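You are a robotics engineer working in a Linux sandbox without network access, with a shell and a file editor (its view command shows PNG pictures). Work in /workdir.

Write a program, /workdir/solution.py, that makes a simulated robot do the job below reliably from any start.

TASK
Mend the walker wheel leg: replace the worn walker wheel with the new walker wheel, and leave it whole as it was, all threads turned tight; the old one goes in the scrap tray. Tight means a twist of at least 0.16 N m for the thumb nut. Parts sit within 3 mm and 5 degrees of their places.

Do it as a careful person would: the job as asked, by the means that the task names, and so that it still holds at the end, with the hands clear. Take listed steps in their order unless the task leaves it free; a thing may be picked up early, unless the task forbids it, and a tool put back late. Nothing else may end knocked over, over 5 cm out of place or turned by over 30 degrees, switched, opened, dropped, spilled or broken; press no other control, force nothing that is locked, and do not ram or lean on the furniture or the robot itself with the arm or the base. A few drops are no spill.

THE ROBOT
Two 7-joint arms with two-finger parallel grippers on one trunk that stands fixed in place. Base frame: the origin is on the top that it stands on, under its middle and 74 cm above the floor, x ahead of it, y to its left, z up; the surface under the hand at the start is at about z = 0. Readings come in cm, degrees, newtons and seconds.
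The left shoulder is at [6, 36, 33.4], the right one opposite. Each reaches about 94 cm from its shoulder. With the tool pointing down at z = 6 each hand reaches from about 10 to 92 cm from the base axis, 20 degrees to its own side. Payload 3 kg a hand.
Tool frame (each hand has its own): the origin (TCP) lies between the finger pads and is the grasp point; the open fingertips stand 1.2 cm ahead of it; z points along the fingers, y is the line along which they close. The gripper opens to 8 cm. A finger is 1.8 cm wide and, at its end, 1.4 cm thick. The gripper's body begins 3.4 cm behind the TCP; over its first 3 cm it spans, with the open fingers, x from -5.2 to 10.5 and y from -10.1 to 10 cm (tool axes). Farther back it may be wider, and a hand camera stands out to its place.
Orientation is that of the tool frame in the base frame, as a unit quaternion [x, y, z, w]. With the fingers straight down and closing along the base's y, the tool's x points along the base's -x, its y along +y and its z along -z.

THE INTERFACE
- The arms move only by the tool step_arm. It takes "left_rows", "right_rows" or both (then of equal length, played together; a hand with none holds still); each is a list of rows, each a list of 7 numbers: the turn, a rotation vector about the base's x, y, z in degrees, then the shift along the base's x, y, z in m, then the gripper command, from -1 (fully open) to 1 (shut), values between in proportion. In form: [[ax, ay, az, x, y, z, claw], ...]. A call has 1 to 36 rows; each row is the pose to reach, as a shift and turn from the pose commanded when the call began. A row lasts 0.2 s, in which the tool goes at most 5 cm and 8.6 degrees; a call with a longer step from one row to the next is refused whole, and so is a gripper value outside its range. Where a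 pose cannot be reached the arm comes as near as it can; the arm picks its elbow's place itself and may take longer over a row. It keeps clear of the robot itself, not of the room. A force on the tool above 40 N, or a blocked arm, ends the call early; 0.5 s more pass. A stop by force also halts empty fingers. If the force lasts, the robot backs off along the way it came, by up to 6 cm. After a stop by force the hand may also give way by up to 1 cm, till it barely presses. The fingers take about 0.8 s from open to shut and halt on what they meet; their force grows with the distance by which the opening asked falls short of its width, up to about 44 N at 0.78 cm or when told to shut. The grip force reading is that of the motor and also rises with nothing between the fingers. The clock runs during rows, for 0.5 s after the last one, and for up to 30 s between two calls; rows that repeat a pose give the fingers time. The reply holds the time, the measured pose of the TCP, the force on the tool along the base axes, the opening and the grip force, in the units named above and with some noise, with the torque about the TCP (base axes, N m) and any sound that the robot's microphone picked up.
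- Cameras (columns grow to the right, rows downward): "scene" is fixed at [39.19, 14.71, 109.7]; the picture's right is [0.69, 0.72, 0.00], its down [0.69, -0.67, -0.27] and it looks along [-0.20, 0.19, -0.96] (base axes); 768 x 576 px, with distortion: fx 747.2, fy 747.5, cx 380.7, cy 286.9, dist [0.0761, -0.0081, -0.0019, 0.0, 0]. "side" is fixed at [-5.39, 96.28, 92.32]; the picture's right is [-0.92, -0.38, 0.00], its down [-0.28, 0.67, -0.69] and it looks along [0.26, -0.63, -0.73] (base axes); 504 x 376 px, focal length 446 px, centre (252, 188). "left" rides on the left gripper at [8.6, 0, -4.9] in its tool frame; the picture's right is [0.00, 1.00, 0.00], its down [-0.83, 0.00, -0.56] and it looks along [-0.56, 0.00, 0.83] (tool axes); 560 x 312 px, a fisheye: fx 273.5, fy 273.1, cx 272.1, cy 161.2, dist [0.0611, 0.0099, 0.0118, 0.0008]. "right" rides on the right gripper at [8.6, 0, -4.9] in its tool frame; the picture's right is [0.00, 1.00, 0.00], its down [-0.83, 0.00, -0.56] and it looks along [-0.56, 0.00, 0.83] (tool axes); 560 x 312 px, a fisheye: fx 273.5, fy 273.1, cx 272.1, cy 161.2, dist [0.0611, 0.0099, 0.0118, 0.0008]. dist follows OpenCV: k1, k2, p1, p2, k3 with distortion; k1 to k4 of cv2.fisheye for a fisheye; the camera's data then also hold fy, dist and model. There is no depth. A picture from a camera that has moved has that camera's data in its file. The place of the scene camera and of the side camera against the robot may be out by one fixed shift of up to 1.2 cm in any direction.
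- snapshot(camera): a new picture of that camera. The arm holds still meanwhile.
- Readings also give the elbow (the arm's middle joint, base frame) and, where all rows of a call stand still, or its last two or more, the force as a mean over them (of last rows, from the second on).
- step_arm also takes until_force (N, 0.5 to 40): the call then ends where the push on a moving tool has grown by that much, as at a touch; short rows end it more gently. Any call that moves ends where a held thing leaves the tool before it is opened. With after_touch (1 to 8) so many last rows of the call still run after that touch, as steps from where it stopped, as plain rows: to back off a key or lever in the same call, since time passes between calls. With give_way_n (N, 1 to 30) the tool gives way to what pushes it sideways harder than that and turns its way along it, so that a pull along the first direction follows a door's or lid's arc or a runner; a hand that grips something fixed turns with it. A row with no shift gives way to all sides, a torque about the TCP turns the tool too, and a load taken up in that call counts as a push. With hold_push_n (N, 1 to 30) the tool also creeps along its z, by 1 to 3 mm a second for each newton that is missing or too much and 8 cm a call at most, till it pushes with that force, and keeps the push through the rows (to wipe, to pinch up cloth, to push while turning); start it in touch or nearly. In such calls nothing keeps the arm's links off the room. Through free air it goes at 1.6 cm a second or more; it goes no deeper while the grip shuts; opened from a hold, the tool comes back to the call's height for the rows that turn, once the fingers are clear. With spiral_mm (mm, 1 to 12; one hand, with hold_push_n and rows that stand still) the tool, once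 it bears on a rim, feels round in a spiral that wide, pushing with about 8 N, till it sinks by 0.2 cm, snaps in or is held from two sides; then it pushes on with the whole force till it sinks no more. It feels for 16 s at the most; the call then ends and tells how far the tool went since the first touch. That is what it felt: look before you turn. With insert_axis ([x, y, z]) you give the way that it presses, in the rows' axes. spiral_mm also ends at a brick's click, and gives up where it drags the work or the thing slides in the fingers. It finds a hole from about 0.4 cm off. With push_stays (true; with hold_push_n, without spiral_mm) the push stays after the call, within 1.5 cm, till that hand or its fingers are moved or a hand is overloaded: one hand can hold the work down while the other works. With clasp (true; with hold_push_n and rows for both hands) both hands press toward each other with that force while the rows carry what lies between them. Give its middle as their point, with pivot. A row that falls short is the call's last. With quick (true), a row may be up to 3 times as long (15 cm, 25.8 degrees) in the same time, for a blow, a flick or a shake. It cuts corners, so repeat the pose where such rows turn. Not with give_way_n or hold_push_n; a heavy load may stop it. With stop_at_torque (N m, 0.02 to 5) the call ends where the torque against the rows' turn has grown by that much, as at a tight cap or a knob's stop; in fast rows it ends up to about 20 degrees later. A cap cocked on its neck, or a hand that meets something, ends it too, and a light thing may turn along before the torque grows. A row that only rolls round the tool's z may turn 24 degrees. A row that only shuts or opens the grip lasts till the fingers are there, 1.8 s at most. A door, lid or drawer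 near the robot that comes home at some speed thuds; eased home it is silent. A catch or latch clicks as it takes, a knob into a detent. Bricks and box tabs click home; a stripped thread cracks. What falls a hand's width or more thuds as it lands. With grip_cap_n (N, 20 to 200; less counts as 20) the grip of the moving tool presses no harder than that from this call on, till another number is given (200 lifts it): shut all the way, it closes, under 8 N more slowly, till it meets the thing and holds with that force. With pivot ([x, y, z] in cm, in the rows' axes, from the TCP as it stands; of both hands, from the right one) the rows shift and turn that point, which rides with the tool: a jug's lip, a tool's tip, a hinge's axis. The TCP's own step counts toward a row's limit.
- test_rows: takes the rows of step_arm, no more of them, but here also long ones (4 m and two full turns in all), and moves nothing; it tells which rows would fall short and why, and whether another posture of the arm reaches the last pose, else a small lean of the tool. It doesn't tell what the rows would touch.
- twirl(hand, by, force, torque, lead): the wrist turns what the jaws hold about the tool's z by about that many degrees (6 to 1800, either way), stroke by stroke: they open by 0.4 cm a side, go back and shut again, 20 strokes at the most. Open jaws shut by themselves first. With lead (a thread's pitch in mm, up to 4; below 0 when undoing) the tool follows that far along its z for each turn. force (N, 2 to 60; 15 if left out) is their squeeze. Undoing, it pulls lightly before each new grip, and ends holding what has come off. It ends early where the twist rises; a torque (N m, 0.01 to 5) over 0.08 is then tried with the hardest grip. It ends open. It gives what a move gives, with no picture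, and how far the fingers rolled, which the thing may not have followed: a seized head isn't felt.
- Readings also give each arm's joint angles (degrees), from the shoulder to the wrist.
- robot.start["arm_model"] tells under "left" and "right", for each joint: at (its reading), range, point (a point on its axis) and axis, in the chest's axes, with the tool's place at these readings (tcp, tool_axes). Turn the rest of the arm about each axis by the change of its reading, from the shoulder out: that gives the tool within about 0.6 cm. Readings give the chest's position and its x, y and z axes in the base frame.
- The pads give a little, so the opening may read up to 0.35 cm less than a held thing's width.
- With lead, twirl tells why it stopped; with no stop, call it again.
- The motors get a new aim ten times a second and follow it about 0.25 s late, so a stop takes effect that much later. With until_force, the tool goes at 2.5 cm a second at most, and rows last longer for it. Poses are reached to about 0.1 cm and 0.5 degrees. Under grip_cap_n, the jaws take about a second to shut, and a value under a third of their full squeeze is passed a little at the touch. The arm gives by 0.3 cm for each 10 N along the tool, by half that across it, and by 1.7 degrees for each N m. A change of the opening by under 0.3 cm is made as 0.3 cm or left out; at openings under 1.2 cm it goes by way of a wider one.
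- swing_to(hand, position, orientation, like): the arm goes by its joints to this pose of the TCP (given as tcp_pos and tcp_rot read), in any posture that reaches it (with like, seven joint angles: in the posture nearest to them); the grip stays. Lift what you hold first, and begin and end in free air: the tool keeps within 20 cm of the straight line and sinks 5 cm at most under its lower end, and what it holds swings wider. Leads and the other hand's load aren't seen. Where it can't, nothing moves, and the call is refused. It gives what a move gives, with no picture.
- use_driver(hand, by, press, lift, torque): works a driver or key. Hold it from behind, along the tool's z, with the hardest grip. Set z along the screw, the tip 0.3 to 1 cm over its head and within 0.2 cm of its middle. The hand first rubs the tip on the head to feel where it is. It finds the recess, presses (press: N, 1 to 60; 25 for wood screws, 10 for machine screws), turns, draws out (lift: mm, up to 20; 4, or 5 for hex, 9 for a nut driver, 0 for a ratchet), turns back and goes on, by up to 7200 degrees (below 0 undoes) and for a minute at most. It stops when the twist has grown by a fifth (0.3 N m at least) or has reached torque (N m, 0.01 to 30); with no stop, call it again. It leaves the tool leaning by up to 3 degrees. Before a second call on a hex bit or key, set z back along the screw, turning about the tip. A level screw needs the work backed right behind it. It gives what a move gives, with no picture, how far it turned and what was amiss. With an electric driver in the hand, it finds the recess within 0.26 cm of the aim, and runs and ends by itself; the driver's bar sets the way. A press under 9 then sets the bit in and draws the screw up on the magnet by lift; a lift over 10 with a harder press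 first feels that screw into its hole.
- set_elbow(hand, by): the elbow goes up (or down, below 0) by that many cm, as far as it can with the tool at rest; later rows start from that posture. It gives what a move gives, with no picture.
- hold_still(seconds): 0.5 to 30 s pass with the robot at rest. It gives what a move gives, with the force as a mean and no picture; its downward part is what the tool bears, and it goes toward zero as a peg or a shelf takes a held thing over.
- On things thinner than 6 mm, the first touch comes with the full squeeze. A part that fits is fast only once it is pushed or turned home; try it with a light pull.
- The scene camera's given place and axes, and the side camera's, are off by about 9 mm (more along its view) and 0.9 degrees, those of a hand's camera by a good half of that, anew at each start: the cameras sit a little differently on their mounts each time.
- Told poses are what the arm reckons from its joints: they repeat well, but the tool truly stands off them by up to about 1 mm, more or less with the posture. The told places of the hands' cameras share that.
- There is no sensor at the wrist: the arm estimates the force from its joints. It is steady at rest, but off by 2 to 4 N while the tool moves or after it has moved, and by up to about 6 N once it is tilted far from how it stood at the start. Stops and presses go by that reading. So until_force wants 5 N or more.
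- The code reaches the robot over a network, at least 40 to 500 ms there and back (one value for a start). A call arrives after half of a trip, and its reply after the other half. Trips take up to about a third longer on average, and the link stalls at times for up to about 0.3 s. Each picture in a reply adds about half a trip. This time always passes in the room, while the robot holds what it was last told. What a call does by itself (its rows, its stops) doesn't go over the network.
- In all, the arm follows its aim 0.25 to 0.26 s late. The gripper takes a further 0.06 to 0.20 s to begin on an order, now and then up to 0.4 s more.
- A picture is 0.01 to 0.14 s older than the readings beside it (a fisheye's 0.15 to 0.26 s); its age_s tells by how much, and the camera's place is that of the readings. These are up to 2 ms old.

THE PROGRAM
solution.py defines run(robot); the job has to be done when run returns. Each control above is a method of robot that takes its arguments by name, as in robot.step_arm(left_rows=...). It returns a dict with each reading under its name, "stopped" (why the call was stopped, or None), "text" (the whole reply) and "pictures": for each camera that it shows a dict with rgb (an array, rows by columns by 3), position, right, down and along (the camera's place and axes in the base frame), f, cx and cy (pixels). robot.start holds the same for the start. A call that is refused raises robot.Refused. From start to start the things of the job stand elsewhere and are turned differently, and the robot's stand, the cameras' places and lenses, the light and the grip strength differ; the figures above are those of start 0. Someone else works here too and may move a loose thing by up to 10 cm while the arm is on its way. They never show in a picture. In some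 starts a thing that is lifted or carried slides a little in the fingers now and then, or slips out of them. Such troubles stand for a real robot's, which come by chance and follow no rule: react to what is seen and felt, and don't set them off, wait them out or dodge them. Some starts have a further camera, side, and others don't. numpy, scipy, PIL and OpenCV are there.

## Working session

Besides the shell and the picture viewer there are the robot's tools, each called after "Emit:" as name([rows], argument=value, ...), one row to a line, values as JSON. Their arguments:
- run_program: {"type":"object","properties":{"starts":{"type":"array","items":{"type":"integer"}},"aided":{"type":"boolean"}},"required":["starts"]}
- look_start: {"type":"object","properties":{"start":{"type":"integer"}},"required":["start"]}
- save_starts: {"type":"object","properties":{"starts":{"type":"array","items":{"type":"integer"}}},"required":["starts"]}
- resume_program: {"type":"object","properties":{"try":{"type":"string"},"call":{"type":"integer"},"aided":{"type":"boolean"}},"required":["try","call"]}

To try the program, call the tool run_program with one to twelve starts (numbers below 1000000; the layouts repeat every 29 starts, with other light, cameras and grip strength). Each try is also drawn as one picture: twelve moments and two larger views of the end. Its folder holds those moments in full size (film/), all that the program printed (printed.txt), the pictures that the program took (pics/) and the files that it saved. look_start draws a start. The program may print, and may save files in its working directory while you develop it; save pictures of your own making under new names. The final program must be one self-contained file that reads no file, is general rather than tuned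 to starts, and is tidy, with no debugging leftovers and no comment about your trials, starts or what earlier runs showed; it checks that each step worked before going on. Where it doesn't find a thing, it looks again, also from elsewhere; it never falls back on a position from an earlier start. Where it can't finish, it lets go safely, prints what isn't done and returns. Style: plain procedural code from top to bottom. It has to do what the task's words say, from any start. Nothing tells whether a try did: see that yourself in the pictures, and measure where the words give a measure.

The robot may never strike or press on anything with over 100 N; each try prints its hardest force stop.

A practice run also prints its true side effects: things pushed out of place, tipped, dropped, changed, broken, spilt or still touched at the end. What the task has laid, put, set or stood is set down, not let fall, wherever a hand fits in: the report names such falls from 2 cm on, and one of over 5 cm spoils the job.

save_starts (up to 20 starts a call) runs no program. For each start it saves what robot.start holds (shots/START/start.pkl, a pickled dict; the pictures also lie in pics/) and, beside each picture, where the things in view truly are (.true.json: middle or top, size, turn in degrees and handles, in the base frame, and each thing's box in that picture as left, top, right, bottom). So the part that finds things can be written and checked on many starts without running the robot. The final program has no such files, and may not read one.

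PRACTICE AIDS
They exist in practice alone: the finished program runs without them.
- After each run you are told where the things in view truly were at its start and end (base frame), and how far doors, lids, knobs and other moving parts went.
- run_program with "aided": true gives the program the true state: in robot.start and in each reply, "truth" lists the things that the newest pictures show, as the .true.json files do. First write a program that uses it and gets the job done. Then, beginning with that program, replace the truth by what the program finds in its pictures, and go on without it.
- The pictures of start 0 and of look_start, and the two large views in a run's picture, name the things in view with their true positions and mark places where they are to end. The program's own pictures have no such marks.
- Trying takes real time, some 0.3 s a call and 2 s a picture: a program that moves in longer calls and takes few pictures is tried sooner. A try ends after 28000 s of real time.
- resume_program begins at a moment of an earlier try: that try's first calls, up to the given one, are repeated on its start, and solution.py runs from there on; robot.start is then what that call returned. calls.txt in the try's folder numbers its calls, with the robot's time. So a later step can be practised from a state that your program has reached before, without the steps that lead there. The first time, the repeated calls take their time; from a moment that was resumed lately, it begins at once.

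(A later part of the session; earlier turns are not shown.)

```bash
cd /workdir; cat > tool_list.py <<'E'
import json,glob,pickle,sys
for s in range(29):
    try: d=pickle.load(open(f'shots/{s}/start.pkl','rb'))
    except: continue
    th={}
    for f in glob.glob(f'shots/{s}/pics/*.true.json'):
        for t in json.load(open(f))['things']: th.setdefault(t['name'],t)
    print('==',s,list(d['pictures']), d['left_tcp_pos'], d['right_tcp_pos'], d['chest position'], 'scene',d['pictures']['scene']['position'])
    for n,t in th.items(): print('   ',n,t.get('centre',t.get('top')),t['size'],t['yaw'],t.get('foot_top_z'))
E
python3 tool_list.py; python3 -c "
import pickle
d=pickle.load(open('shots/0/start.pkl','rb'))
for k,v in d.items():
    if k!='pictures': print(k,v)
print({k:(v if k!='rgb' else v.shape) for k,v in d['pictures']['left'].items()})
"
```

```text
== 0 ['scene', 'right', 'left', 'side'] [41.33, 52.95, 39.49] [55.46, 7.46, 33.34] [0.01, -0.01, 33.41] scene [ 39.19  14.71 109.7 ]
    new walker wheel [4.1, 16.4, 1.7] [12.5, 12.2, 3.4] 166.0 [0.0, 3.4]
    spacer bush [31.0, 39.0, 10.5] [2.0, 2.0, 1.4] -90.0 [9.8, 11.2]
    axle washer [31.0, 39.0, 11.3] [2.8, 2.8, 0.2] -90.0 [11.2, 11.5]
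    thumb nut [31.0, 39.0, 12.2] [3.1, 2.9, 1.4] -90.0 [11.5, 12.9]
    axle cap [31.0, 39.0, 14.1] [1.8, 1.8, 1.8] -90.0 [13.2, 15.0]
    worn walker wheel [31.0, 39.0, 8.1] [12.5, 12.2, 3.4] -90.0 [6.4, 9.8]
    scrap [25.8, 19.0, 0.4] [16.4, 16.4] -177.0 None
    wheel leaflet [53.4, 54.6, 13.3] [42.0, 19.3, 26.5] -99.0 [0.0, 26.5]
    knurled knob [36.0, -6.0, 1.0] [3.4, 3.4, 2.0] -90.0 [0.0, 2.0]
== 1 ['scene', 'right', 'left', 'side'] [55.63, 22.98, 38.47] [57.65, -25.56, 32.87] [0.01, -0.0, 33.4] scene [ 4.46 68.13 67.53]
    new walker wheel [23.4, -24.7, 1.7] [12.5, 12.2, 3.4] 158.0 [0.0, 3.4]
    spacer bush [36.0, 4.0, 10.5] [2.0, 2.0, 1.4] -90.0 [9.8, 11.2]
    axle washer [36.0, 4.0, 11.3] [2.8, 2.8, 0.2] -90.0 [11.2, 11.5]
    thumb nut [36.0, 4.0, 12.2] [3.1, 2.9, 1.4] -90.0 [11.5, 12.9]
    axle cap [36.0, 4.0, 14.1] [1.8, 1.8, 1.8] -90.0 [13.2, 15.0]
    worn walker wheel [36.0, 4.0, 8.1] [12.5, 12.2, 3.4] -90.0 [6.4, 9.8]
    scrap [21.2, -3.2, 0.4] [16.4, 16.4] -83.0 None
    wheel leaflet [58.1, 14.7, 13.3] [42.0, 19.3, 26.5] -84.0 [0.0, 26.5]
    knurled knob [41.0, -41.0, 1.0] [3.4, 3.4, 2.0] -90.0 [0.0, 2.0]
    window lid [33.0, -42.5, 1.2] [4.2, 4.2, 2.3] -90.0 [0.0, 2.3]
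== 2 ['scene', 'right', 'left', 'side'] [49.44, 44.37, 42.96] [55.42, -8.0, 33.47] [0.0, 0.0, 33.41] scene [ 4.22 88.36 56.94]
    new walker wheel [24.0, 8.3, 1.7] [12.5, 12.2, 3.4] -161.0 [0.0, 3.4]
    spacer bush [36.0, 14.0, 10.5] [2.0, 2.0, 1.4] -90.0 [9.8, 11.2]
    axle washer [36.0, 14.0, 11.3] [2.8, 2.8, 0.2] -90.0 [11.2, 11.5]
    thumb nut [36.0, 14.0, 12.2] [3.1, 2.9, 1.4] -90.0 [11.5, 12.9]
    axle cap [36.0, 14.0, 14.1] [1.8, 1.8, 1.8] -90.0 [13.2, 15.0]
    worn walker wheel [36.0, 14.0, 8.1] [12.5, 12.2, 3.4] -90.0 [6.4, 9.8]
    scrap [38.3, -12.6, 0.4] [16.4, 16.4] -109.0 None
    scrap tray [38.3, -12.6, 1.8] [17.0, 17.0, 3.5] -109.0 [0.0, 3.5]
    wheel leaflet [56.3, 25.7, 13.3] [42.0, 19.3, 26.5] -96.0 [0.0, 26.5]
    knurled knob [41.0, -31.0, 1.0] [3.4, 3.4, 2.0] -90.0 [0.0, 2.0]
== 3 ['scene', 'right', 'left', 'side'] [38.59, 40.59, 39.74] [55.03, 9.67, 35.99] [0.01, -0.01, 33.38] scene [-40.23 -42.93  54.56]
    new walker wheel [3.6, 17.5, 1.7] [12.5, 12.2, 3.4] 146.0 [0.0, 3.4]
    spacer bush [31.0, 19.0, 10.5] [2.0, 2.0, 1.4] -90.0 [9.8, 11.2]
    axle washer [31.0, 19.0, 11.3] [2.8, 2.8, 0.2] -90.0 [11.2, 11.5]
    thumb nut [31.0, 19.0, 12.2] [3.1, 2.9, 1.4] -90.0 [11.5, 12.9]
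    axle cap [31.0, 19.0, 14.1] [1.8, 1.8, 1.8] -90.0 [13.2, 15.0]
    worn walker wheel [31.0, 19.0, 8.1] [12.5, 12.2, 3.4] -90.0 [6.4, 9.8]
    scrap [35.1, -1.8, 0.4] [16.4, 16.4] -107.0 None
    wheel leaflet [53.5, 33.1, 13.3] [42.0, 19.3, 26.5] -93.0 [0.0, 26.5]
    tablet stand [73.1, 56.7, 54.5] [10.0, 9.3, 9.5] 85.0 [49.8, 59.3]
    scrap tray [35.1, -1.8, 1.8] [17.0, 17.0, 3.5] -107.0 [0.0, 3.5]
    peg board [18.5, 35.0, 0.9] [24.0, 6.0, 1.8] -90.0 [0.0, 1.8]
== 4 ['scene', 'right', 'left', 'side'] [47.85, 44.77, 39.57] [48.46, -2.3, 34.63] [-0.01, 0.01, 33.4] scene [32.36 95.83 54.88]
    new walker wheel [16.3, -5.3, 1.7] [12.5, 12.2, 3.4] -31.0 [0.0, 3.4]
    spacer bush [36.0, 14.0, 10.5] [2.0, 2.0, 1.4] -90.0 [9.8, 11.2]
    axle washer [36.0, 14.0, 11.3] [2.8, 2.8, 0.2] -90.0 [11.2, 11.5]
    thumb nut [36.0, 14.0, 12.2] [3.1, 2.9, 1.4] -90.0 [11.5, 12.9]
    axle cap [36.0, 14.0, 14.1] [1.8, 1.8, 1.8] -90.0 [13.2, 15.0]
    worn walker wheel [36.0, 14.0, 8.1] [12.5, 12.2, 3.4] -90.0 [6.4, 9.8]
    scrap [37.8, -2.9, 0.4] [16.4, 16.4] 102.0 None
    scrap tray [37.8, -2.9, 1.8] [17.0, 17.0, 3.5] 102.0 [0.0, 3.5]
    wheel leaflet [59.6, 24.7, 13.3] [42.0, 19.3, 26.5] -90.0 [0.0, 26.5]
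    knurled knob [41.0, -31.0, 1.0] [3.4, 3.4, 2.0] -90.0 [0.0, 2.0]
== 5 ['scene', 'right', 'left', 'side'] [50.65, 16.46, 40.66] [49.61, -30.68, 37.88] [0.0, -0.0, 33.39] scene [52.04 70.13 73.64]
    new walker wheel [20.4, -20.2, 1.7] [12.5, 12.2, 3.4] -116.0 [0.0, 3.4]
    spacer bush [36.0, 4.0, 10.5] [2.0, 2.0, 1.4] -90.0 [9.8, 11.2]
    axle washer [36.0, 4.0, 11.3] [2.8, 2.8, 0.2] -90.0 [11.2, 11.5]
    thumb nut [36.0, 4.0, 12.2] [3.1, 2.9, 1.4] -90.0 [11.5, 12.9]
    axle cap [36.0, 4.0, 14.1] [1.8, 1.8, 1.8] -90.0 [13.2, 15.0]
    worn walker wheel [36.0, 4.0, 8.1] [12.5, 12.2, 3.4] -90.0 [6.4, 9.8]
    scrap [45.2, -15.3, 0.4] [16.4, 16.4] -65.0 None
    wheel leaflet [57.8, 21.7, 13.3] [42.0, 19.3, 26.5] -80.0 [0.0, 26.5]
    knurled knob [41.0, -41.0, 1.0] [3.4, 3.4, 2.0] -90.0 [0.0, 2.0]
    scrap tray [45.2, -15.3, 1.8] [17.0, 17.0, 3.5] -65.0 [0.0, 3.5]
    window lid [33.0, -42.5, 1.2] [4.2, 4.2, 2.3] -90.0 [0.0, 2.3]
== 6 ['scene', 'right', 'left', 'side'] [48.35, 3.99, 40.48] [48.43, -35.94, 41.44] [0.01, -0.0, 33.4] scene [49.92 84.93 38.47]
    new walker wheel [8.2, -18.1, 1.7] [12.5, 12.2, 3.4] -55.0 [0.0, 3.4]
    spacer bush [36.0, -6.0, 10.5] [2.0, 2.0, 1.4] -90.0 [9.8, 11.2]
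    axle washer [36.0, -6.0, 11.3] [2.8, 2.8, 0.2] -90.0 [11.2, 11.5]
    thumb nut [36.0, -6.0, 12.2] [3.1, 2.9, 1.4] -90.0 [11.5, 12.9]
    axle cap [36.0, -6.0, 14.1] [1.8, 1.8, 1.8] -90.0 [13.2, 15.0]
    worn walker wheel [36.0, -6.0, 8.1] [12.5, 12.2, 3.4] -90.0 [6.4, 9.8]
    scrap [52.4, -27.3, 0.4] [16.4, 16.4] -94.0 None
    wheel leaflet [55.4, 4.5, 13.3] [42.0, 19.3, 26.5] -89.0 [0.0, 26.5]
    scrap tray [52.4, -27.3, 1.8] [17.0, 17.0, 3.5] -94.0 [0.0, 3.5]
    knurled knob [41.0, -51.0, 1.0] [3.4, 3.4, 2.0] -90.0 [0.0, 2.0]
== 7 ['scene', 'right', 'left', 'side'] [58.24, 29.53, 41.0] [58.05, -25.6, 43.37] [0.0, -0.01, 33.4] scene [16.83 93.57 56.14]
    new walker wheel [15.7, -10.7, 1.7] [12.5, 12.2, 3.4] -174.0 [0.0, 3.4]
    spacer bush [36.0, 4.0, 10.5] [2.0, 2.0, 1.4] -90.0 [9.8, 11.2]
    axle washer [36.0, 4.0, 11.3] [2.8, 2.8, 0.2] -90.0 [11.2, 11.5]
    thumb nut [36.0, 4.0, 12.2] [3.1, 2.9, 1.4] -90.0 [11.5, 12.9]
    axle cap [36.0, 4.0, 14.1] [1.8, 1.8, 1.8] -90.0 [13.2, 15.0]
    worn walker wheel [36.0, 4.0, 8.1] [12.5, 12.2, 3.4] -90.0 [6.4, 9.8]
    scrap [40.8, -18.0, 0.4] [16.4, 16.4] -75.0 None
    wheel leaflet [61.3, 26.4, 13.3] [42.0, 19.3, 26.5] -91.0 [0.0, 26.5]
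== 8 ['scene', 'right', 'left', 'side'] [44.12, 27.7, 36.0] [51.04, -16.36, 34.35] [-0.0, -0.01, 33.4] scene [14.63 80.51 79.48]
    new walker wheel [12.0, -13.6, 1.7] [12.5, 12.2, 3.4] 27.0 [0.0, 3.4]
    spacer bush [36.0, 9.0, 10.5] [2.0, 2.0, 1.4] -90.0 [9.8, 11.2]
    axle washer [36.0, 9.0, 11.3] [2.8, 2.8, 0.2] -90.0 [11.2, 11.5]
    thumb nut [36.0, 9.0, 12.2] [3.1, 2.9, 1.4] -90.0 [11.5, 12.9]
    axle cap [36.0, 9.0, 14.1] [1.8, 1.8, 1.8] -90.0 [13.2, 15.0]
    worn walker wheel [36.0, 9.0, 8.1] [12.5, 12.2, 3.4] -90.0 [6.4, 9.8]
    scrap [35.7, -11.2, 0.4] [16.4, 16.4] -94.0 None
    wheel leaflet [58.0, 26.6, 13.3] [42.0, 19.3, 26.5] -97.0 [0.0, 26.5]
    scrap tray [35.7, -11.2, 1.8] [17.0, 17.0, 3.5] -94.0 [0.0, 3.5]
    knurled knob [41.0, -36.0, 1.0] [3.4, 3.4, 2.0] -90.0 [0.0, 2.0]
    peg board [23.5, 25.0, 0.9] [24.0, 6.0, 1.8] -90.0 [0.0, 1.8]
    window lid [33.0, -37.5, 1.2] [4.2, 4.2, 2.3] -90.0 [0.0, 2.3]
== 9 ['scene', 'right', 'left', 'side'] [55.2, 10.86, 39.9] [55.45, -41.92, 39.06] [-0.0, 0.01, 33.42] scene [17.32 76.86 69.73]
    new walker wheel [8.1, -17.4, 1.7] [12.5, 12.2, 3.4] -132.0 [0.0, 3.4]
    spacer bush [31.0, -1.0, 10.5] [2.0, 2.0, 1.4] -90.0 [9.8, 11.2]
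    axle washer [31.0, -1.0, 11.3] [2.8, 2.8, 0.2] -90.0 [11.2, 11.5]
    thumb nut [31.0, -1.0, 12.2] [3.1, 2.9, 1.4] -90.0 [11.5, 12.9]
    axle cap [31.0, -1.0, 14.1] [1.8, 1.8, 1.8] -90.0 [13.2, 15.0]
    worn walker wheel [31.0, -1.0, 8.1] [12.5, 12.2, 3.4] -90.0 [6.4, 9.8]
    scrap [37.2, -20.5, 0.4] [16.4, 16.4] 105.0 None
    wheel leaflet [52.8, 14.7, 13.3] [42.0, 19.3, 26.5] -85.0 [0.0, 26.5]
    knurled knob [36.0, -46.0, 1.0] [3.4, 3.4, 2.0] -90.0 [0.0, 2.0]
== 10 ['scene', 'right', 'left', 'side'] [53.67, 20.5, 33.35] [58.44, -22.45, 42.04] [0.0, -0.0, 33.4] scene [ 24.   -82.69  57.88]
    new walker wheel [18.9, -8.2, 1.7] [12.5, 12.2, 3.4] 137.0 [0.0, 3.4]
    spacer bush [36.0, 4.0, 10.5] [2.0, 2.0, 1.4] -90.0 [9.8, 11.2]
    axle washer [36.0, 4.0, 11.3] [2.8, 2.8, 0.2] -90.0 [11.2, 11.5]
    thumb nut [36.0, 4.0, 12.2] [3.1, 2.9, 1.4] -90.0 [11.5, 12.9]
    axle cap [36.0, 4.0, 14.1] [1.8, 1.8, 1.8] -90.0 [13.2, 15.0]
    worn walker wheel [36.0, 4.0, 8.1] [12.5, 12.2, 3.4] -90.0 [6.4, 9.8]
    scrap [46.3, -19.8, 0.4] [16.4, 16.4] -73.0 None
    wheel leaflet [56.8, 13.8, 13.3] [42.0, 19.3, 26.5] -89.0 [0.0, 26.5]
    scrap tray [46.3, -19.8, 1.8] [17.0, 17.0, 3.5] -73.0 [0.0, 3.5]
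    peg board [23.5, 20.0, 0.9] [24.0, 6.0, 1.8] -90.0 [0.0, 1.8]
== 11 ['scene', 'right', 'left', 'side'] [52.72, 22.07, 36.9] [57.79, -22.65, 39.87] [-0.01, -0.0, 33.39] scene [ 6.08 77.83 68.79]
    new walker wheel [24.9, -15.5, 1.7] [12.5, 12.2, 3.4] 23.0 [0.0, 3.4]
    spacer bush [36.0, 4.0, 10.5] [2.0, 2.0, 1.4] -90.0 [9.8, 11.2]
    axle washer [36.0, 4.0, 11.3] [2.8, 2.8, 0.2] -90.0 [11.2, 11.5]
    thumb nut [36.0, 4.0, 12.2] [3.1, 2.9, 1.4] -90.0 [11.5, 12.9]
    axle cap [36.0, 4.0, 14.1] [1.8, 1.8, 1.8] -90.0 [13.2, 15.0]
    worn walker wheel [36.0, 4.0, 8.1] [12.5, 12.2, 3.4] -90.0 [6.4, 9.8]
    scrap [51.7, -19.2, 0.4] [16.4, 16.4] -110.0 None
    wheel leaflet [59.2, 15.1, 13.3] [42.0, 19.3, 26.5] -94.0 [0.0, 26.5]
    scrap tray [51.7, -19.2, 1.8] [17.0, 17.0, 3.5] -110.0 [0.0, 3.5]
== 12 ['scene', 'right', 'left', 'side'] [48.93, 23.92, 34.19] [51.97, -18.31, 39.22] [0.01, 0.04, 33.4] scene [ 5.84 86.15 59.46]
    new walker wheel [23.2, -17.4, 1.7] [12.5, 12.2, 3.4] -172.0 [0.0, 3.4]
    spacer bush [36.0, 4.0, 10.5] [2.0, 2.0, 1.4] -90.0 [9.8, 11.2]
    axle washer [36.0, 4.0, 11.3] [2.8, 2.8, 0.2] -90.0 [11.2, 11.5]
    thumb nut [36.0, 4.0, 12.2] [3.1, 2.9, 1.4] -90.0 [11.5, 12.9]
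    axle cap [36.0, 4.0, 14.1] [1.8, 1.8, 1.8] -90.0 [13.2, 15.0]
    worn walker wheel [36.0, 4.0, 8.1] [12.5, 12.2, 3.4] -90.0 [6.4, 9.8]
    scrap [56.4, -13.3, 0.4] [16.4, 16.4] -93.0 None
    wheel leaflet [55.7, 21.7, 13.3] [42.0, 19.3, 26.5] -94.0 [0.0, 26.5]
    scrap tray [56.4, -13.3, 1.8] [17.0, 17.0, 3.5] -93.0 [0.0, 3.5]
    peg board [23.5, 20.0, 0.9] [24.0, 6.0, 1.8] -90.0 [0.0, 1.8]
== 13 ['scene', 'right', 'left', 'side'] [52.94, 28.11, 42.6] [51.52, -23.81, 34.34] [0.01, -0.01, 33.42] scene [  4.41 -73.13  73.25]
    new walker wheel [22.7, -5.5, 1.7] [12.5, 12.2, 3.4] -28.0 [0.0, 3.4]
    spacer bush [36.0, 4.0, 10.5] [2.0, 2.0, 1.4] -90.0 [9.8, 11.2]
    axle washer [36.0, 4.0, 11.3] [2.8, 2.8, 0.2] -90.0 [11.2, 11.5]
    thumb nut [36.0, 4.0, 12.2] [3.1, 2.9, 1.4] -90.0 [11.5, 12.9]
    axle cap [36.0, 4.0, 14.1] [1.8, 1.8, 1.8] -90.0 [13.2, 15.0]
    worn walker wheel [36.0, 4.0, 8.1] [12.5, 12.2, 3.4] -90.0 [6.4, 9.8]
    scrap [51.5, -20.1, 0.4] [16.4, 16.4] -127.0 None
    scrap tray [51.5, -20.1, 1.8] [17.0, 17.0, 3.5] -127.0 [0.0, 3.5]
    wheel leaflet [58.7, 21.1, 13.3] [42.0, 19.3, 26.5] -87.0 [0.0, 26.5]
    knurled knob [41.0, -41.0, 1.0] [3.4, 3.4, 2.0] -90.0 [0.0, 2.0]
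    window lid [33.0, -42.5, 1.2] [4.2, 4.2, 2.3] -90.0 [0.0, 2.3]
== 14 ['scene', 'right', 'left', 'side'] [55.13, 33.9, 35.16] [54.62, -15.12, 34.01] [-0.0, 0.01, 33.43] scene [ -5.65   1.57 109.06]
    new walker wheel [9.5, -16.2, 1.7] [12.5, 12.2, 3.4] 15.0 [0.0, 3.4]
    spacer bush [36.0, 9.0, 10.5] [2.0, 2.0, 1.4] -90.0 [9.8, 11.2]
    axle washer [36.0, 9.0, 11.3] [2.8, 2.8, 0.2] -90.0 [11.2, 11.5]
    thumb nut [36.0, 9.0, 12.2] [3.1, 2.9, 1.4] -90.0 [11.5, 12.9]
    axle cap [36.0, 9.0, 14.1] [1.8, 1.8, 1.8] -90.0 [13.2, 15.0]
    worn walker wheel [36.0, 9.0, 8.1] [12.5, 12.2, 3.4] -90.0 [6.4, 9.8]
    scrap [36.9, -13.2, 0.4] [16.4, 16.4] -58.0 None
    wheel leaflet [61.0, 18.6, 13.3] [42.0, 19.3, 26.5] -90.0 [0.0, 26.5]
    scrap tray [36.9, -13.2, 1.8] [17.0, 17.0, 3.5] -58.0 [0.0, 3.5]
    knurled knob [41.0, -36.0, 1.0] [3.4, 3.4, 2.0] -90.0 [0.0, 2.0]
== 15 ['scene', 'right', 'left', 'side'] [45.79, 16.0, 32.96] [52.78, -32.57, 35.87] [0.02, -0.0, 33.42] scene [26.2  79.77 78.62]
    new walker wheel [12.3, -18.9, 1.7] [12.5, 12.2, 3.4] -41.0 [0.0, 3.4]
    spacer bush [36.0, 4.0, 10.5] [2.0, 2.0, 1.4] -90.0 [9.8, 11.2]
    axle washer [36.0, 4.0, 11.3] [2.8, 2.8, 0.2] -90.0 [11.2, 11.5]
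    thumb nut [36.0, 4.0, 12.2] [3.1, 2.9, 1.4] -90.0 [11.5, 12.9]
    axle cap [36.0, 4.0, 14.1] [1.8, 1.8, 1.8] -90.0 [13.2, 15.0]
    worn walker wheel [36.0, 4.0, 8.1] [12.5, 12.2, 3.4] -90.0 [6.4, 9.8]
    scrap [53.5, -17.5, 0.4] [16.4, 16.4] -60.0 None
    wheel leaflet [56.7, 21.3, 13.3] [42.0, 19.3, 26.5] -87.0 [0.0, 26.5]
    knurled knob [41.0, -41.0, 1.0] [3.4, 3.4, 2.0] -90.0 [0.0, 2.0]
    scrap tray [53.5, -17.5, 1.8] [17.0, 17.0, 3.5] -60.0 [0.0, 3.5]
    peg board [23.5, 20.0, 0.9] [24.0, 6.0, 1.8] -90.0 [0.0, 1.8]
    window lid [33.0, -42.5, 1.2] [4.2, 4.2, 2.3] -90.0 [0.0, 2.3]
    cup wheel [41.5, -55.5, 1.5] [16.0, 16.0, 3.0] -50.0 [0.0, 3.0]
== 16 ['scene', 'right', 'left', 'side'] [48.07, 6.33, 38.31] [52.92, -33.53, 34.78] [0.02, -0.0, 33.41] scene [ 18.86 -75.69  76.64]
    new walker wheel [18.3, -17.3, 1.7] [12.5, 12.2, 3.4] 110.0 [0.0, 3.4]
    spacer bush [36.0, -1.0, 10.5] [2.0, 2.0, 1.4] -90.0 [9.8, 11.2]
    axle washer [36.0, -1.0, 11.3] [2.8, 2.8, 0.2] -90.0 [11.2, 11.5]
    thumb nut [36.0, -1.0, 12.2] [3.1, 2.9, 1.4] -90.0 [11.5, 12.9]
    axle cap [36.0, -1.0, 14.1] [1.8, 1.8, 1.8] -90.0 [13.2, 15.0]
    worn walker wheel [36.0, -1.0, 8.1] [12.5, 12.2, 3.4] -90.0 [6.4, 9.8]
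    scrap [40.2, -27.0, 0.4] [16.4, 16.4] -79.0 None
    wheel leaflet [56.1, 17.9, 13.3] [42.0, 19.3, 26.5] -82.0 [0.0, 26.5]
    scrap tray [40.2, -27.0, 1.8] [17.0, 17.0, 3.5] -79.0 [0.0, 3.5]
    knurled knob [41.0, -46.0, 1.0] [3.4, 3.4, 2.0] -90.0 [0.0, 2.0]
    window lid [33.0, -47.5, 1.2] [4.2, 4.2, 2.3] -90.0 [0.0, 2.3]
== 17 ['scene', 'right', 'left', 'side'] [47.6, 9.48, 41.1] [49.7, -35.03, 39.27] [0.01, 0.0, 33.38] scene [ 50.82 -86.08  38.06]
    new walker wheel [12.9, -13.1, 1.7] [12.5, 12.2, 3.4] 164.0 [0.0, 3.4]
    spacer bush [36.0, -6.0, 10.5] [2.0, 2.0, 1.4] -90.0 [9.8, 11.2]
    axle washer [36.0, -6.0, 11.3] [2.8, 2.8, 0.2] -90.0 [11.2, 11.5]
    thumb nut [36.0, -6.0, 12.2] [3.1, 2.9, 1.4] -90.0 [11.5, 12.9]
    axle cap [36.0, -6.0, 14.1] [1.8, 1.8, 1.8] -90.0 [13.2, 15.0]
    worn walker wheel [36.0, -6.0, 8.1] [12.5, 12.2, 3.4] -90.0 [6.4, 9.8]
    scrap [35.4, -21.9, 0.4] [16.4, 16.4] -75.0 None
    wheel leaflet [55.6, 11.7, 13.3] [42.0, 19.3, 26.5] -93.0 [0.0, 26.5]
    knurled knob [41.0, -51.0, 1.0] [3.4, 3.4, 2.0] -90.0 [0.0, 2.0]
    scrap tray [35.4, -21.9, 1.8] [17.0, 17.0, 3.5] -75.0 [0.0, 3.5]
== 18 ['scene', 'right', 'left', 'side'] [57.94, 39.05, 35.38] [65.11, -21.14, 38.59] [-0.02, 0.01, 33.4] scene [ 9.72 75.82 79.42]
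    new walker wheel [22.5, -18.0, 1.7] [12.5, 12.2, 3.4] -148.0 [0.0, 3.4]
    spacer bush [36.0, 14.0, 10.5] [2.0, 2.0, 1.4] -90.0 [9.8, 11.2]
    axle washer [36.0, 14.0, 11.3] [2.8, 2.8, 0.2] -90.0 [11.2, 11.5]
    thumb nut [36.0, 14.0, 12.2] [3.1, 2.9, 1.4] -90.0 [11.5, 12.9]
    axle cap [36.0, 14.0, 14.1] [1.8, 1.8, 1.8] -90.0 [13.2, 15.0]
    worn walker wheel [36.0, 14.0, 8.1] [12.5, 12.2, 3.4] -90.0 [6.4, 9.8]
    scrap [45.5, -7.8, 0.4] [16.4, 16.4] -61.0 None
    wheel leaflet [60.5, 30.2, 13.3] [42.0, 19.3, 26.5] -86.0 [0.0, 26.5]
    scrap tray [45.5, -7.8, 1.8] [17.0, 17.0, 3.5] -61.0 [0.0, 3.5]
== 19 ['scene', 'right', 'left', 'side'] [48.26, 5.12, 36.96] [44.1, -36.86, 34.48] [0.01, -0.0, 33.4] scene [ 12.19 -97.9   39.98]
    new walker wheel [20.9, -25.8, 1.7] [12.5, 12.2, 3.4] 86.0 [0.0, 3.4]
    spacer bush [36.0, -6.0, 10.5] [2.0, 2.0, 1.4] -90.0 [9.8, 11.2]
    axle washer [36.0, -6.0, 11.3] [2.8, 2.8, 0.2] -90.0 [11.2, 11.5]
    thumb nut [36.0, -6.0, 12.2] [3.1, 2.9, 1.4] -90.0 [11.5, 12.9]
    axle cap [36.0, -6.0, 14.1] [1.8, 1.8, 1.8] -90.0 [13.2, 15.0]
    worn walker wheel [36.0, -6.0, 8.1] [12.5, 12.2, 3.4] -90.0 [6.4, 9.8]
    scrap [49.0, -29.1, 0.4] [16.4, 16.4] -116.0 None
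    wheel leaflet [54.7, 5.4, 13.3] [42.0, 19.3, 26.5] -90.0 [0.0, 26.5]
    scrap tray [49.0, -29.1, 1.8] [17.0, 17.0, 3.5] -116.0 [0.0, 3.5]
    knurled knob [41.0, -51.0, 1.0] [3.4, 3.4, 2.0] -90.0 [0.0, 2.0]
    window lid [33.0, -52.5, 1.2] [4.2, 4.2, 2.3] -90.0 [0.0, 2.3]
    alarm lens [25.0, -54.5, 1.2] [2.9, 2.9, 2.4] -90.0 [0.0, 2.5]
    peg board [23.5, 10.0, 0.9] [24.0, 6.0, 1.8] -90.0 [0.0, 1.8]
    cup wheel [41.5, -65.5, 1.5] [16.0, 16.0, 3.0] -50.0 [0.0, 3.0]
== 20 ['scene', 'right', 'left', 'side'] [44.16, 20.05, 34.49] [56.38, -23.66, 41.9] [0.0, 0.01, 33.4] scene [ 25.31 -65.83  84.73]
    new walker wheel [18.3, -14.4, 1.7] [12.5, 12.2, 3.4] -38.0 [0.0, 3.4]
    spacer bush [36.0, 4.0, 10.5] [2.0, 2.0, 1.4] -90.0 [9.8, 11.2]
    axle washer [36.0, 4.0, 11.3] [2.8, 2.8, 0.2] -90.0 [11.2, 11.5]
    thumb nut [36.0, 4.0, 12.2] [3.1, 2.9, 1.4] -90.0 [11.5, 12.9]
    axle cap [36.0, 4.0, 14.1] [1.8, 1.8, 1.8] -90.0 [13.2, 15.0]
    worn walker wheel [36.0, 4.0, 8.1] [12.5, 12.2, 3.4] -90.0 [6.4, 9.8]
    scrap [51.9, -19.2, 0.4] [16.4, 16.4] -89.0 None
    wheel leaflet [59.6, 17.3, 13.3] [42.0, 19.3, 26.5] -85.0 [0.0, 26.5]
    peg board [23.5, 20.0, 0.9] [24.0, 6.0, 1.8] -90.0 [0.0, 1.8]
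    scrap tray [51.9, -19.2, 1.8] [17.0, 17.0, 3.5] -89.0 [0.0, 3.5]
== 21 ['scene', 'right', 'left', 'side'] [51.63, 32.04, 32.49] [54.33, -12.74, 36.05] [-0.02, -0.0, 33.4] scene [-32.51 -44.8   68.21]
    new walker wheel [17.2, 2.3, 1.7] [12.5, 12.2, 3.4] -35.0 [0.0, 3.4]
    spacer bush [31.0, 9.0, 10.5] [2.0, 2.0, 1.4] -90.0 [9.8, 11.2]
    axle washer [31.0, 9.0, 11.3] [2.8, 2.8, 0.2] -90.0 [11.2, 11.5]
    thumb nut [31.0, 9.0, 12.2] [3.1, 2.9, 1.4] -90.0 [11.5, 12.9]
    axle cap [31.0, 9.0, 14.1] [1.8, 1.8, 1.8] -90.0 [13.2, 15.0]
    worn walker wheel [31.0, 9.0, 8.1] [12.5, 12.2, 3.4] -90.0 [6.4, 9.8]
    scrap [36.4, -17.6, 0.4] [16.4, 16.4] -98.0 None
    wheel leaflet [50.6, 27.7, 13.3] [42.0, 19.3, 26.5] -92.0 [0.0, 26.5]
    scrap tray [36.4, -17.6, 1.8] [17.0, 17.0, 3.5] -98.0 [0.0, 3.5]
== 22 ['scene', 'right', 'left', 'side'] [47.04, 38.42, 39.33] [58.52, -2.55, 42.61] [-0.0, -0.0, 33.39] scene [ 1.77 97.4  52.22]
    new walker wheel [16.8, 7.4, 1.7] [12.5, 12.2, 3.4] 91.0 [0.0, 3.4]
    spacer bush [31.0, 14.0, 10.5] [2.0, 2.0, 1.4] -90.0 [9.8, 11.2]
    axle washer [31.0, 14.0, 11.3] [2.8, 2.8, 0.2] -90.0 [11.2, 11.5]
    thumb nut [31.0, 14.0, 12.2] [3.1, 2.9, 1.4] -90.0 [11.5, 12.9]
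    axle cap [31.0, 14.0, 14.1] [1.8, 1.8, 1.8] -90.0 [13.2, 15.0]
    worn walker wheel [31.0, 14.0, 8.1] [12.5, 12.2, 3.4] -90.0 [6.4, 9.8]
    scrap [38.3, -5.9, 0.4] [16.4, 16.4] -111.0 None
    wheel leaflet [53.0, 34.7, 13.3] [42.0, 19.3, 26.5] -95.0 [0.0, 26.5]
== 23 ['scene', 'right', 'left', 'side'] [55.78, 13.37, 39.02] [52.81, -30.05, 34.38] [0.01, 0.02, 33.4] scene [62.45 62.33 67.13]
    new walker wheel [11.1, -21.2, 1.7] [12.5, 12.2, 3.4] -156.0 [0.0, 3.4]
    spacer bush [36.0, -1.0, 10.5] [2.0, 2.0, 1.4] -90.0 [9.8, 11.2]
    axle washer [36.0, -1.0, 11.3] [2.8, 2.8, 0.2] -90.0 [11.2, 11.5]
    thumb nut [36.0, -1.0, 12.2] [3.1, 2.9, 1.4] -90.0 [11.5, 12.9]
    axle cap [36.0, -1.0, 14.1] [1.8, 1.8, 1.8] -90.0 [13.2, 15.0]
    worn walker wheel [36.0, -1.0, 8.1] [12.5, 12.2, 3.4] -90.0 [6.4, 9.8]
    scrap [32.7, -16.6, 0.4] [16.4, 16.4] -101.0 None
    wheel leaflet [55.4, 13.4, 13.3] [42.0, 19.3, 26.5] -89.0 [0.0, 26.5]
    knurled knob [41.0, -46.0, 1.0] [3.4, 3.4, 2.0] -90.0 [0.0, 2.0]
    scrap tray [32.7, -16.6, 1.8] [17.0, 17.0, 3.5] -101.0 [0.0, 3.5]
    window lid [33.0, -47.5, 1.2] [4.2, 4.2, 2.3] -90.0 [0.0, 2.3]
== 24 ['scene', 'right', 'left', 'side'] [53.9, 12.08, 41.13] [54.55, -27.46, 35.35] [0.0, 0.0, 33.4] scene [22.44 93.43 39.21]
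    new walker wheel [5.9, -18.8, 1.7] [12.5, 12.2, 3.4] 86.0 [0.0, 3.4]
    spacer bush [36.0, 4.0, 10.5] [2.0, 2.0, 1.4] -90.0 [9.8, 11.2]
    axle washer [36.0, 4.0, 11.3] [2.8, 2.8, 0.2] -90.0 [11.2, 11.5]
    thumb nut [36.0, 4.0, 12.2] [3.1, 2.9, 1.4] -90.0 [11.5, 12.9]
    axle cap [36.0, 4.0, 14.1] [1.8, 1.8, 1.8] -90.0 [13.2, 15.0]
    worn walker wheel [36.0, 4.0, 8.1] [12.5, 12.2, 3.4] -90.0 [6.4, 9.8]
    scrap [40.6, -22.2, 0.4] [16.4, 16.4] -105.0 None
    wheel leaflet [57.7, 18.2, 13.3] [42.0, 19.3, 26.5] -95.0 [0.0, 26.5]
    scrap tray [40.6, -22.2, 1.8] [17.0, 17.0, 3.5] -105.0 [0.0, 3.5]
    knurled knob [41.0, -41.0, 1.0] [3.4, 3.4, 2.0] -90.0 [0.0, 2.0]
    window lid [33.0, -42.5, 1.2] [4.2, 4.2, 2.3] -90.0 [0.0, 2.3]
== 25 ['scene', 'right', 'left', 'side'] [46.49, 35.87, 38.24] [54.24, -6.72, 38.65] [-0.01, 0.0, 33.4] scene [-12.99   4.14 107.3 ]
    new walker wheel [15.5, -8.1, 1.7] [12.5, 12.2, 3.4] -127.0 [0.0, 3.4]
    spacer bush [36.0, 14.0, 10.5] [2.0, 2.0, 1.4] -90.0 [9.8, 11.2]
    axle washer [36.0, 14.0, 11.3] [2.8, 2.8, 0.2] -90.0 [11.2, 11.5]
    thumb nut [36.0, 14.0, 12.2] [3.1, 2.9, 1.4] -90.0 [11.5, 12.9]
    axle cap [36.0, 14.0, 14.1] [1.8, 1.8, 1.8] -90.0 [13.2, 15.0]
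    worn walker wheel [36.0, 14.0, 8.1] [12.5, 12.2, 3.4] -90.0 [6.4, 9.8]
    scrap [39.9, -12.7, 0.4] [16.4, 16.4] -119.0 None
    wheel leaflet [58.2, 23.9, 13.3] [42.0, 19.3, 26.5] -92.0 [0.0, 26.5]
    scrap tray [39.9, -12.7, 1.8] [17.0, 17.0, 3.5] -119.0 [0.0, 3.5]
    peg board [23.5, 30.0, 0.9] [24.0, 6.0, 1.8] -90.0 [0.0, 1.8]
== 26 ['scene', 'right', 'left', 'side'] [45.07, 17.97, 34.28] [55.88, -32.27, 42.12] [0.0, -0.01, 33.4] scene [ 3.02 77.02 68.69]
    new walker wheel [19.5, -14.9, 1.7] [12.5, 12.2, 3.4] 172.0 [0.0, 3.4]
    spacer bush [36.0, 4.0, 10.5] [2.0, 2.0, 1.4] -90.0 [9.8, 11.2]
    axle washer [36.0, 4.0, 11.3] [2.8, 2.8, 0.2] -90.0 [11.2, 11.5]
    thumb nut [36.0, 4.0, 12.2] [3.1, 2.9, 1.4] -90.0 [11.5, 12.9]
    axle cap [36.0, 4.0, 14.1] [1.8, 1.8, 1.8] -90.0 [13.2, 15.0]
    worn walker wheel [36.0, 4.0, 8.1] [12.5, 12.2, 3.4] -90.0 [6.4, 9.8]
    scrap [39.0, -14.6, 0.4] [16.4, 16.4] 7.0 None
    wheel leaflet [61.9, 14.5, 13.3] [42.0, 19.3, 26.5] -90.0 [0.0, 26.5]
    peg board [23.5, 20.0, 0.9] [24.0, 6.0, 1.8] -90.0 [0.0, 1.8]
    knurled knob [41.0, -41.0, 1.0] [3.4, 3.4, 2.0] -90.0 [0.0, 2.0]
== 27 ['scene', 'right', 'left', 'side'] [49.41, 18.99, 36.47] [56.37, -28.41, 36.7] [-0.02, -0.01, 33.39] scene [-17.93 -35.52  93.19]
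    new walker wheel [15.5, -9.0, 1.7] [12.5, 12.2, 3.4] -154.0 [0.0, 3.4]
    spacer bush [36.0, 4.0, 10.5] [2.0, 2.0, 1.4] -90.0 [9.8, 11.2]
    axle washer [36.0, 4.0, 11.3] [2.8, 2.8, 0.2] -90.0 [11.2, 11.5]
    thumb nut [36.0, 4.0, 12.2] [3.1, 2.9, 1.4] -90.0 [11.5, 12.9]
    axle cap [36.0, 4.0, 14.1] [1.8, 1.8, 1.8] -90.0 [13.2, 15.0]
    worn walker wheel [36.0, 4.0, 8.1] [12.5, 12.2, 3.4] -90.0 [6.4, 9.8]
    scrap [52.6, -12.1, 0.4] [16.4, 16.4] -105.0 None
    wheel leaflet [54.9, 26.6, 13.3] [42.0, 19.3, 26.5] -91.0 [0.0, 26.5]
    scrap tray [52.6, -12.1, 1.8] [17.0, 17.0, 3.5] -105.0 [0.0, 3.5]
    knurled knob [41.0, -41.0, 1.0] [3.4, 3.4, 2.0] -90.0 [0.0, 2.0]
    peg board [23.5, 20.0, 0.9] [24.0, 6.0, 1.8] -90.0 [0.0, 1.8]
== 28 ['scene', 'right', 'left', 'side'] [51.2, 24.47, 35.63] [57.95, -20.28, 39.89] [0.03, -0.0, 33.39] scene [21.03 82.76 72.99]
    new walker wheel [17.8, -5.8, 1.7] [12.5, 12.2, 3.4] 72.0 [0.0, 3.4]
    spacer bush [36.0, 4.0, 10.5] [2.0, 2.0, 1.4] -90.0 [9.8, 11.2]
    axle washer [36.0, 4.0, 11.3] [2.8, 2.8, 0.2] -90.0 [11.2, 11.5]
    thumb nut [36.0, 4.0, 12.2] [3.1, 2.9, 1.4] -90.0 [11.5, 12.9]
    axle cap [36.0, 4.0, 14.1] [1.8, 1.8, 1.8] -90.0 [13.2, 15.0]
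    worn walker wheel [36.0, 4.0, 8.1] [12.5, 12.2, 3.4] -90.0 [6.4, 9.8]
    scrap [39.5, -14.7, 0.4] [16.4, 16.4] -116.0 None
    wheel leaflet [57.5, 26.0, 13.3] [42.0, 19.3, 26.5] -101.0 [0.0, 26.5]
    scrap tray [39.5, -14.7, 1.8] [17.0, 17.0, 3.5] -116.0 [0.0, 3.5]
    peg board [23.5, 20.0, 0.9] [24.0, 6.0, 1.8] -90.0 [0.0, 1.8]
stopped None
text clock: 0.0
left_tcp_pos: [41.33, 52.95, 39.49]
left_tcp_rot: [0.0, 1.0, 0.0, 0.0]
left_contact_force: [0.0, 0.0, 0.0]
left_wrist_torque: [0.0, 0.0, 0.0]
left_gripper_width: 7.99
left_grip_force: 0.2
left_joint angles: [-25.6, -29.9, 0.0, 138.9, 0.0, 71.0, -25.7]
left_elbow: [-1.77, 32.31, 64.92]
right_tcp_pos: [55.46, 7.46, 33.34]
right_tcp_rot: [0.0, 1.0, 0.0, 0.0]
right_contact_force: [0.0, 0.0, 0.0]
right_wrist_torque: [0.0, 0.0, 0.0]
right_gripper_width: 7.99
right_grip_force: 0.2
right_joint angles: [36.1, 19.5, 6.1, 92.1, -2.2, 68.4, 42.6]
right_elbow: [20.32, -24.52, 60.41]
chest position: [0.01, -0.01, 33.41]
chest axes: [[1.0, 0.0, 0.0], [0.0, 1.0, 0.0], [0.0, 0.0, 1.0]]
clock 0.0
left_tcp_pos [41.33, 52.95, 39.49]
left_tcp_rot [0.0, 1.0, 0.0, 0.0]
left_contact_force [0.0, 0.0, 0.0]
left_wrist_torque [0.0, 0.0, 0.0]
left_gripper_width 7.99
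left_grip_force 0.2
left_joint angles [-25.6, -29.9, 0.0, 138.9, 0.0, 71.0, -25.7]
left_elbow [-1.77, 32.31, 64.92]
right_tcp_pos [55.46, 7.46, 33.34]
right_tcp_rot [0.0, 1.0, 0.0, 0.0]
right_contact_force [0.0, 0.0, 0.0]
right_wrist_torque [0.0, 0.0, 0.0]
right_gripper_width 7.99
right_grip_force 0.2
right_joint angles [36.1, 19.5, 6.1, 92.1, -2.2, 68.4, 42.6]
right_elbow [20.32, -24.52, 60.41]
chest position [0.01, -0.01, 33.41]
chest axes [[1.0, 0.0, 0.0], [0.0, 1.0, 0.0], [0.0, 0.0, 1.0]]
arm_model {'left': {'at': [-25.63, -29.91, -0.01, 138.94, -0.03, 70.99, -25.66], 'range': [[-164.0, 164.0], [-99.0, 99.0], [-164.0, 164.0], [6.0, 174.0], [-164.0, 164.0], [-33.0, 179.0], [-209.0, 119.0]], 'point': [[6.0, 36.0, 0.0], [6.0, 36.0, 0.0], [-8.21, 29.19, 27.39], [-1.76, 32.28, 31.51], [33.4, 49.15, 26.78], [33.4, 49.15, 26.78], [41.32, 52.95, 16.08]], 'axis': [[0.0, 0.0, -1.0], [-0.4325, 0.9016, 0.0], [0.4496, 0.2157, -0.8668], [-0.4326, 0.9016, -0.0001], [-0.8523, -0.4089, 0.3261], [-0.4324, 0.9017, 0.0004], [0.0005, -0.0002, 1.0]], 'slides': [False, False, False, False, False, False, False], 'tcp': [41.32, 52.95, 6.08], 'tool_axes': [[-1.0, 0.0006, 0.0005], [0.0006, 1.0, 0.0002], [-0.0005, 0.0002, -1.0]]}, 'right': {'at': [36.11, 19.53, 6.06, 92.1, -2.17, 68.43, 42.62], 'range': [[-164.0, 164.0], [-99.0, 99.0], [-164.0, 164.0], [6.0, 174.0], [-164.0, 164.0], [-33.0, 179.0], [-209.0, 119.0]], 'point': [[6.0, -36.0, 0.0], [6.0, -36.0, 0.0], [14.53, -29.77, 29.79], [20.27, -24.51, 27.04], [48.99, 1.5, 20.63], [48.99, 1.5, 20.63], [55.47, 7.46, 9.94]], 'axis': [[0.0, 0.0, 1.0], [-0.5893, 0.8079, 0.0], [0.2701, 0.197, 0.9425], [-0.6665, 0.7447, 0.0353], [0.6845, 0.63, -0.3667], [-0.6772, 0.7358, 0.0001], [0.0006, 0.0006, -1.0]], 'slides': [False, False, False, False, False,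 False, False], 'tcp': [55.48, 7.47, -0.06], 'tool_axes': [[-1.0, -0.0001, -0.0006], [-0.0001, 1.0, 0.0006], [0.0006, 0.0006, -1.0]]}}
{'position': array([32.66, 52.98, 44.32]), 'right': array([1.5e-03, 1.0e+00, 2.0e-04]), 'down': array([ 0.8268, -0.0013,  0.5625]), 'along': array([ 5.625e-01, -7.000e-04, -8.268e-01]), 'f': 273.5, 'cx': 272.1, 'cy': 161.2, 'fy': 273.1, 'dist': array([0.0611, 0.0099, 0.0118, 0.0008]), 'model': 'fisheye', 'age_s': 0.23, 'rgb': (312, 560, 3)}
```

```bash
cd /workdir; mkdir -p v; cat > tool_mont.py <<'E'
import sys,cv2,numpy as np
def mont(files,out,cols,scale=1.0,labels=None):
    ims=[cv2.imread(f) if isinstance(f,str) else f for f in files]
    ims=[cv2.resize(i,None,fx=scale,fy=scale,interpolation=cv2.INTER_AREA if scale<1 else cv2.INTER_CUBIC) if scale!=1 else i.copy() for i in ims]
    h=max(i.shape[0] for i in ims); w=max(i.shape[1] for i in ims)
    rows=(len(ims)+cols-1)//cols
    M=np.zeros((rows*h,cols*w,3),np.uint8)
    for k,i in enumerate(ims):
        if labels: cv2.putText(i,str(labels[k]),(4,16),0,0.55,(0,255,255),2)
        M[k//cols*h:k//cols*h+i.shape[0],k%cols*w:k%cols*w+i.shape[1]]=i
    cv2.imwrite(out,M)
if __name__=='__main__':
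    out,cols,scale=sys.argv[1],int(sys.argv[2]),float(sys.argv[3])
    fs=sys.argv[4:]
    mont(fs,out,cols,scale,[ '/'.join(f.split('/')[-3::2]) for f in fs])
E
python3 tool_mont.py v/m1.png 3 0.8 $(for i in 1 2 3 4 5 6; do echo shots/$i/pics/000_scene.png; done)
python3 tool_mont.py v/m2.png 3 1 $(for i in 1 2 3 4 5 6 7 8 9; do echo shots/$i/pics/000_side.png; done)
python3 tool_mont.py v/m3.png 3 1 $(for i in 0 1 2 3 4 5 6 7 8; do echo shots/$i/pics/000_left.png; done)
```

```text
(no output)
```

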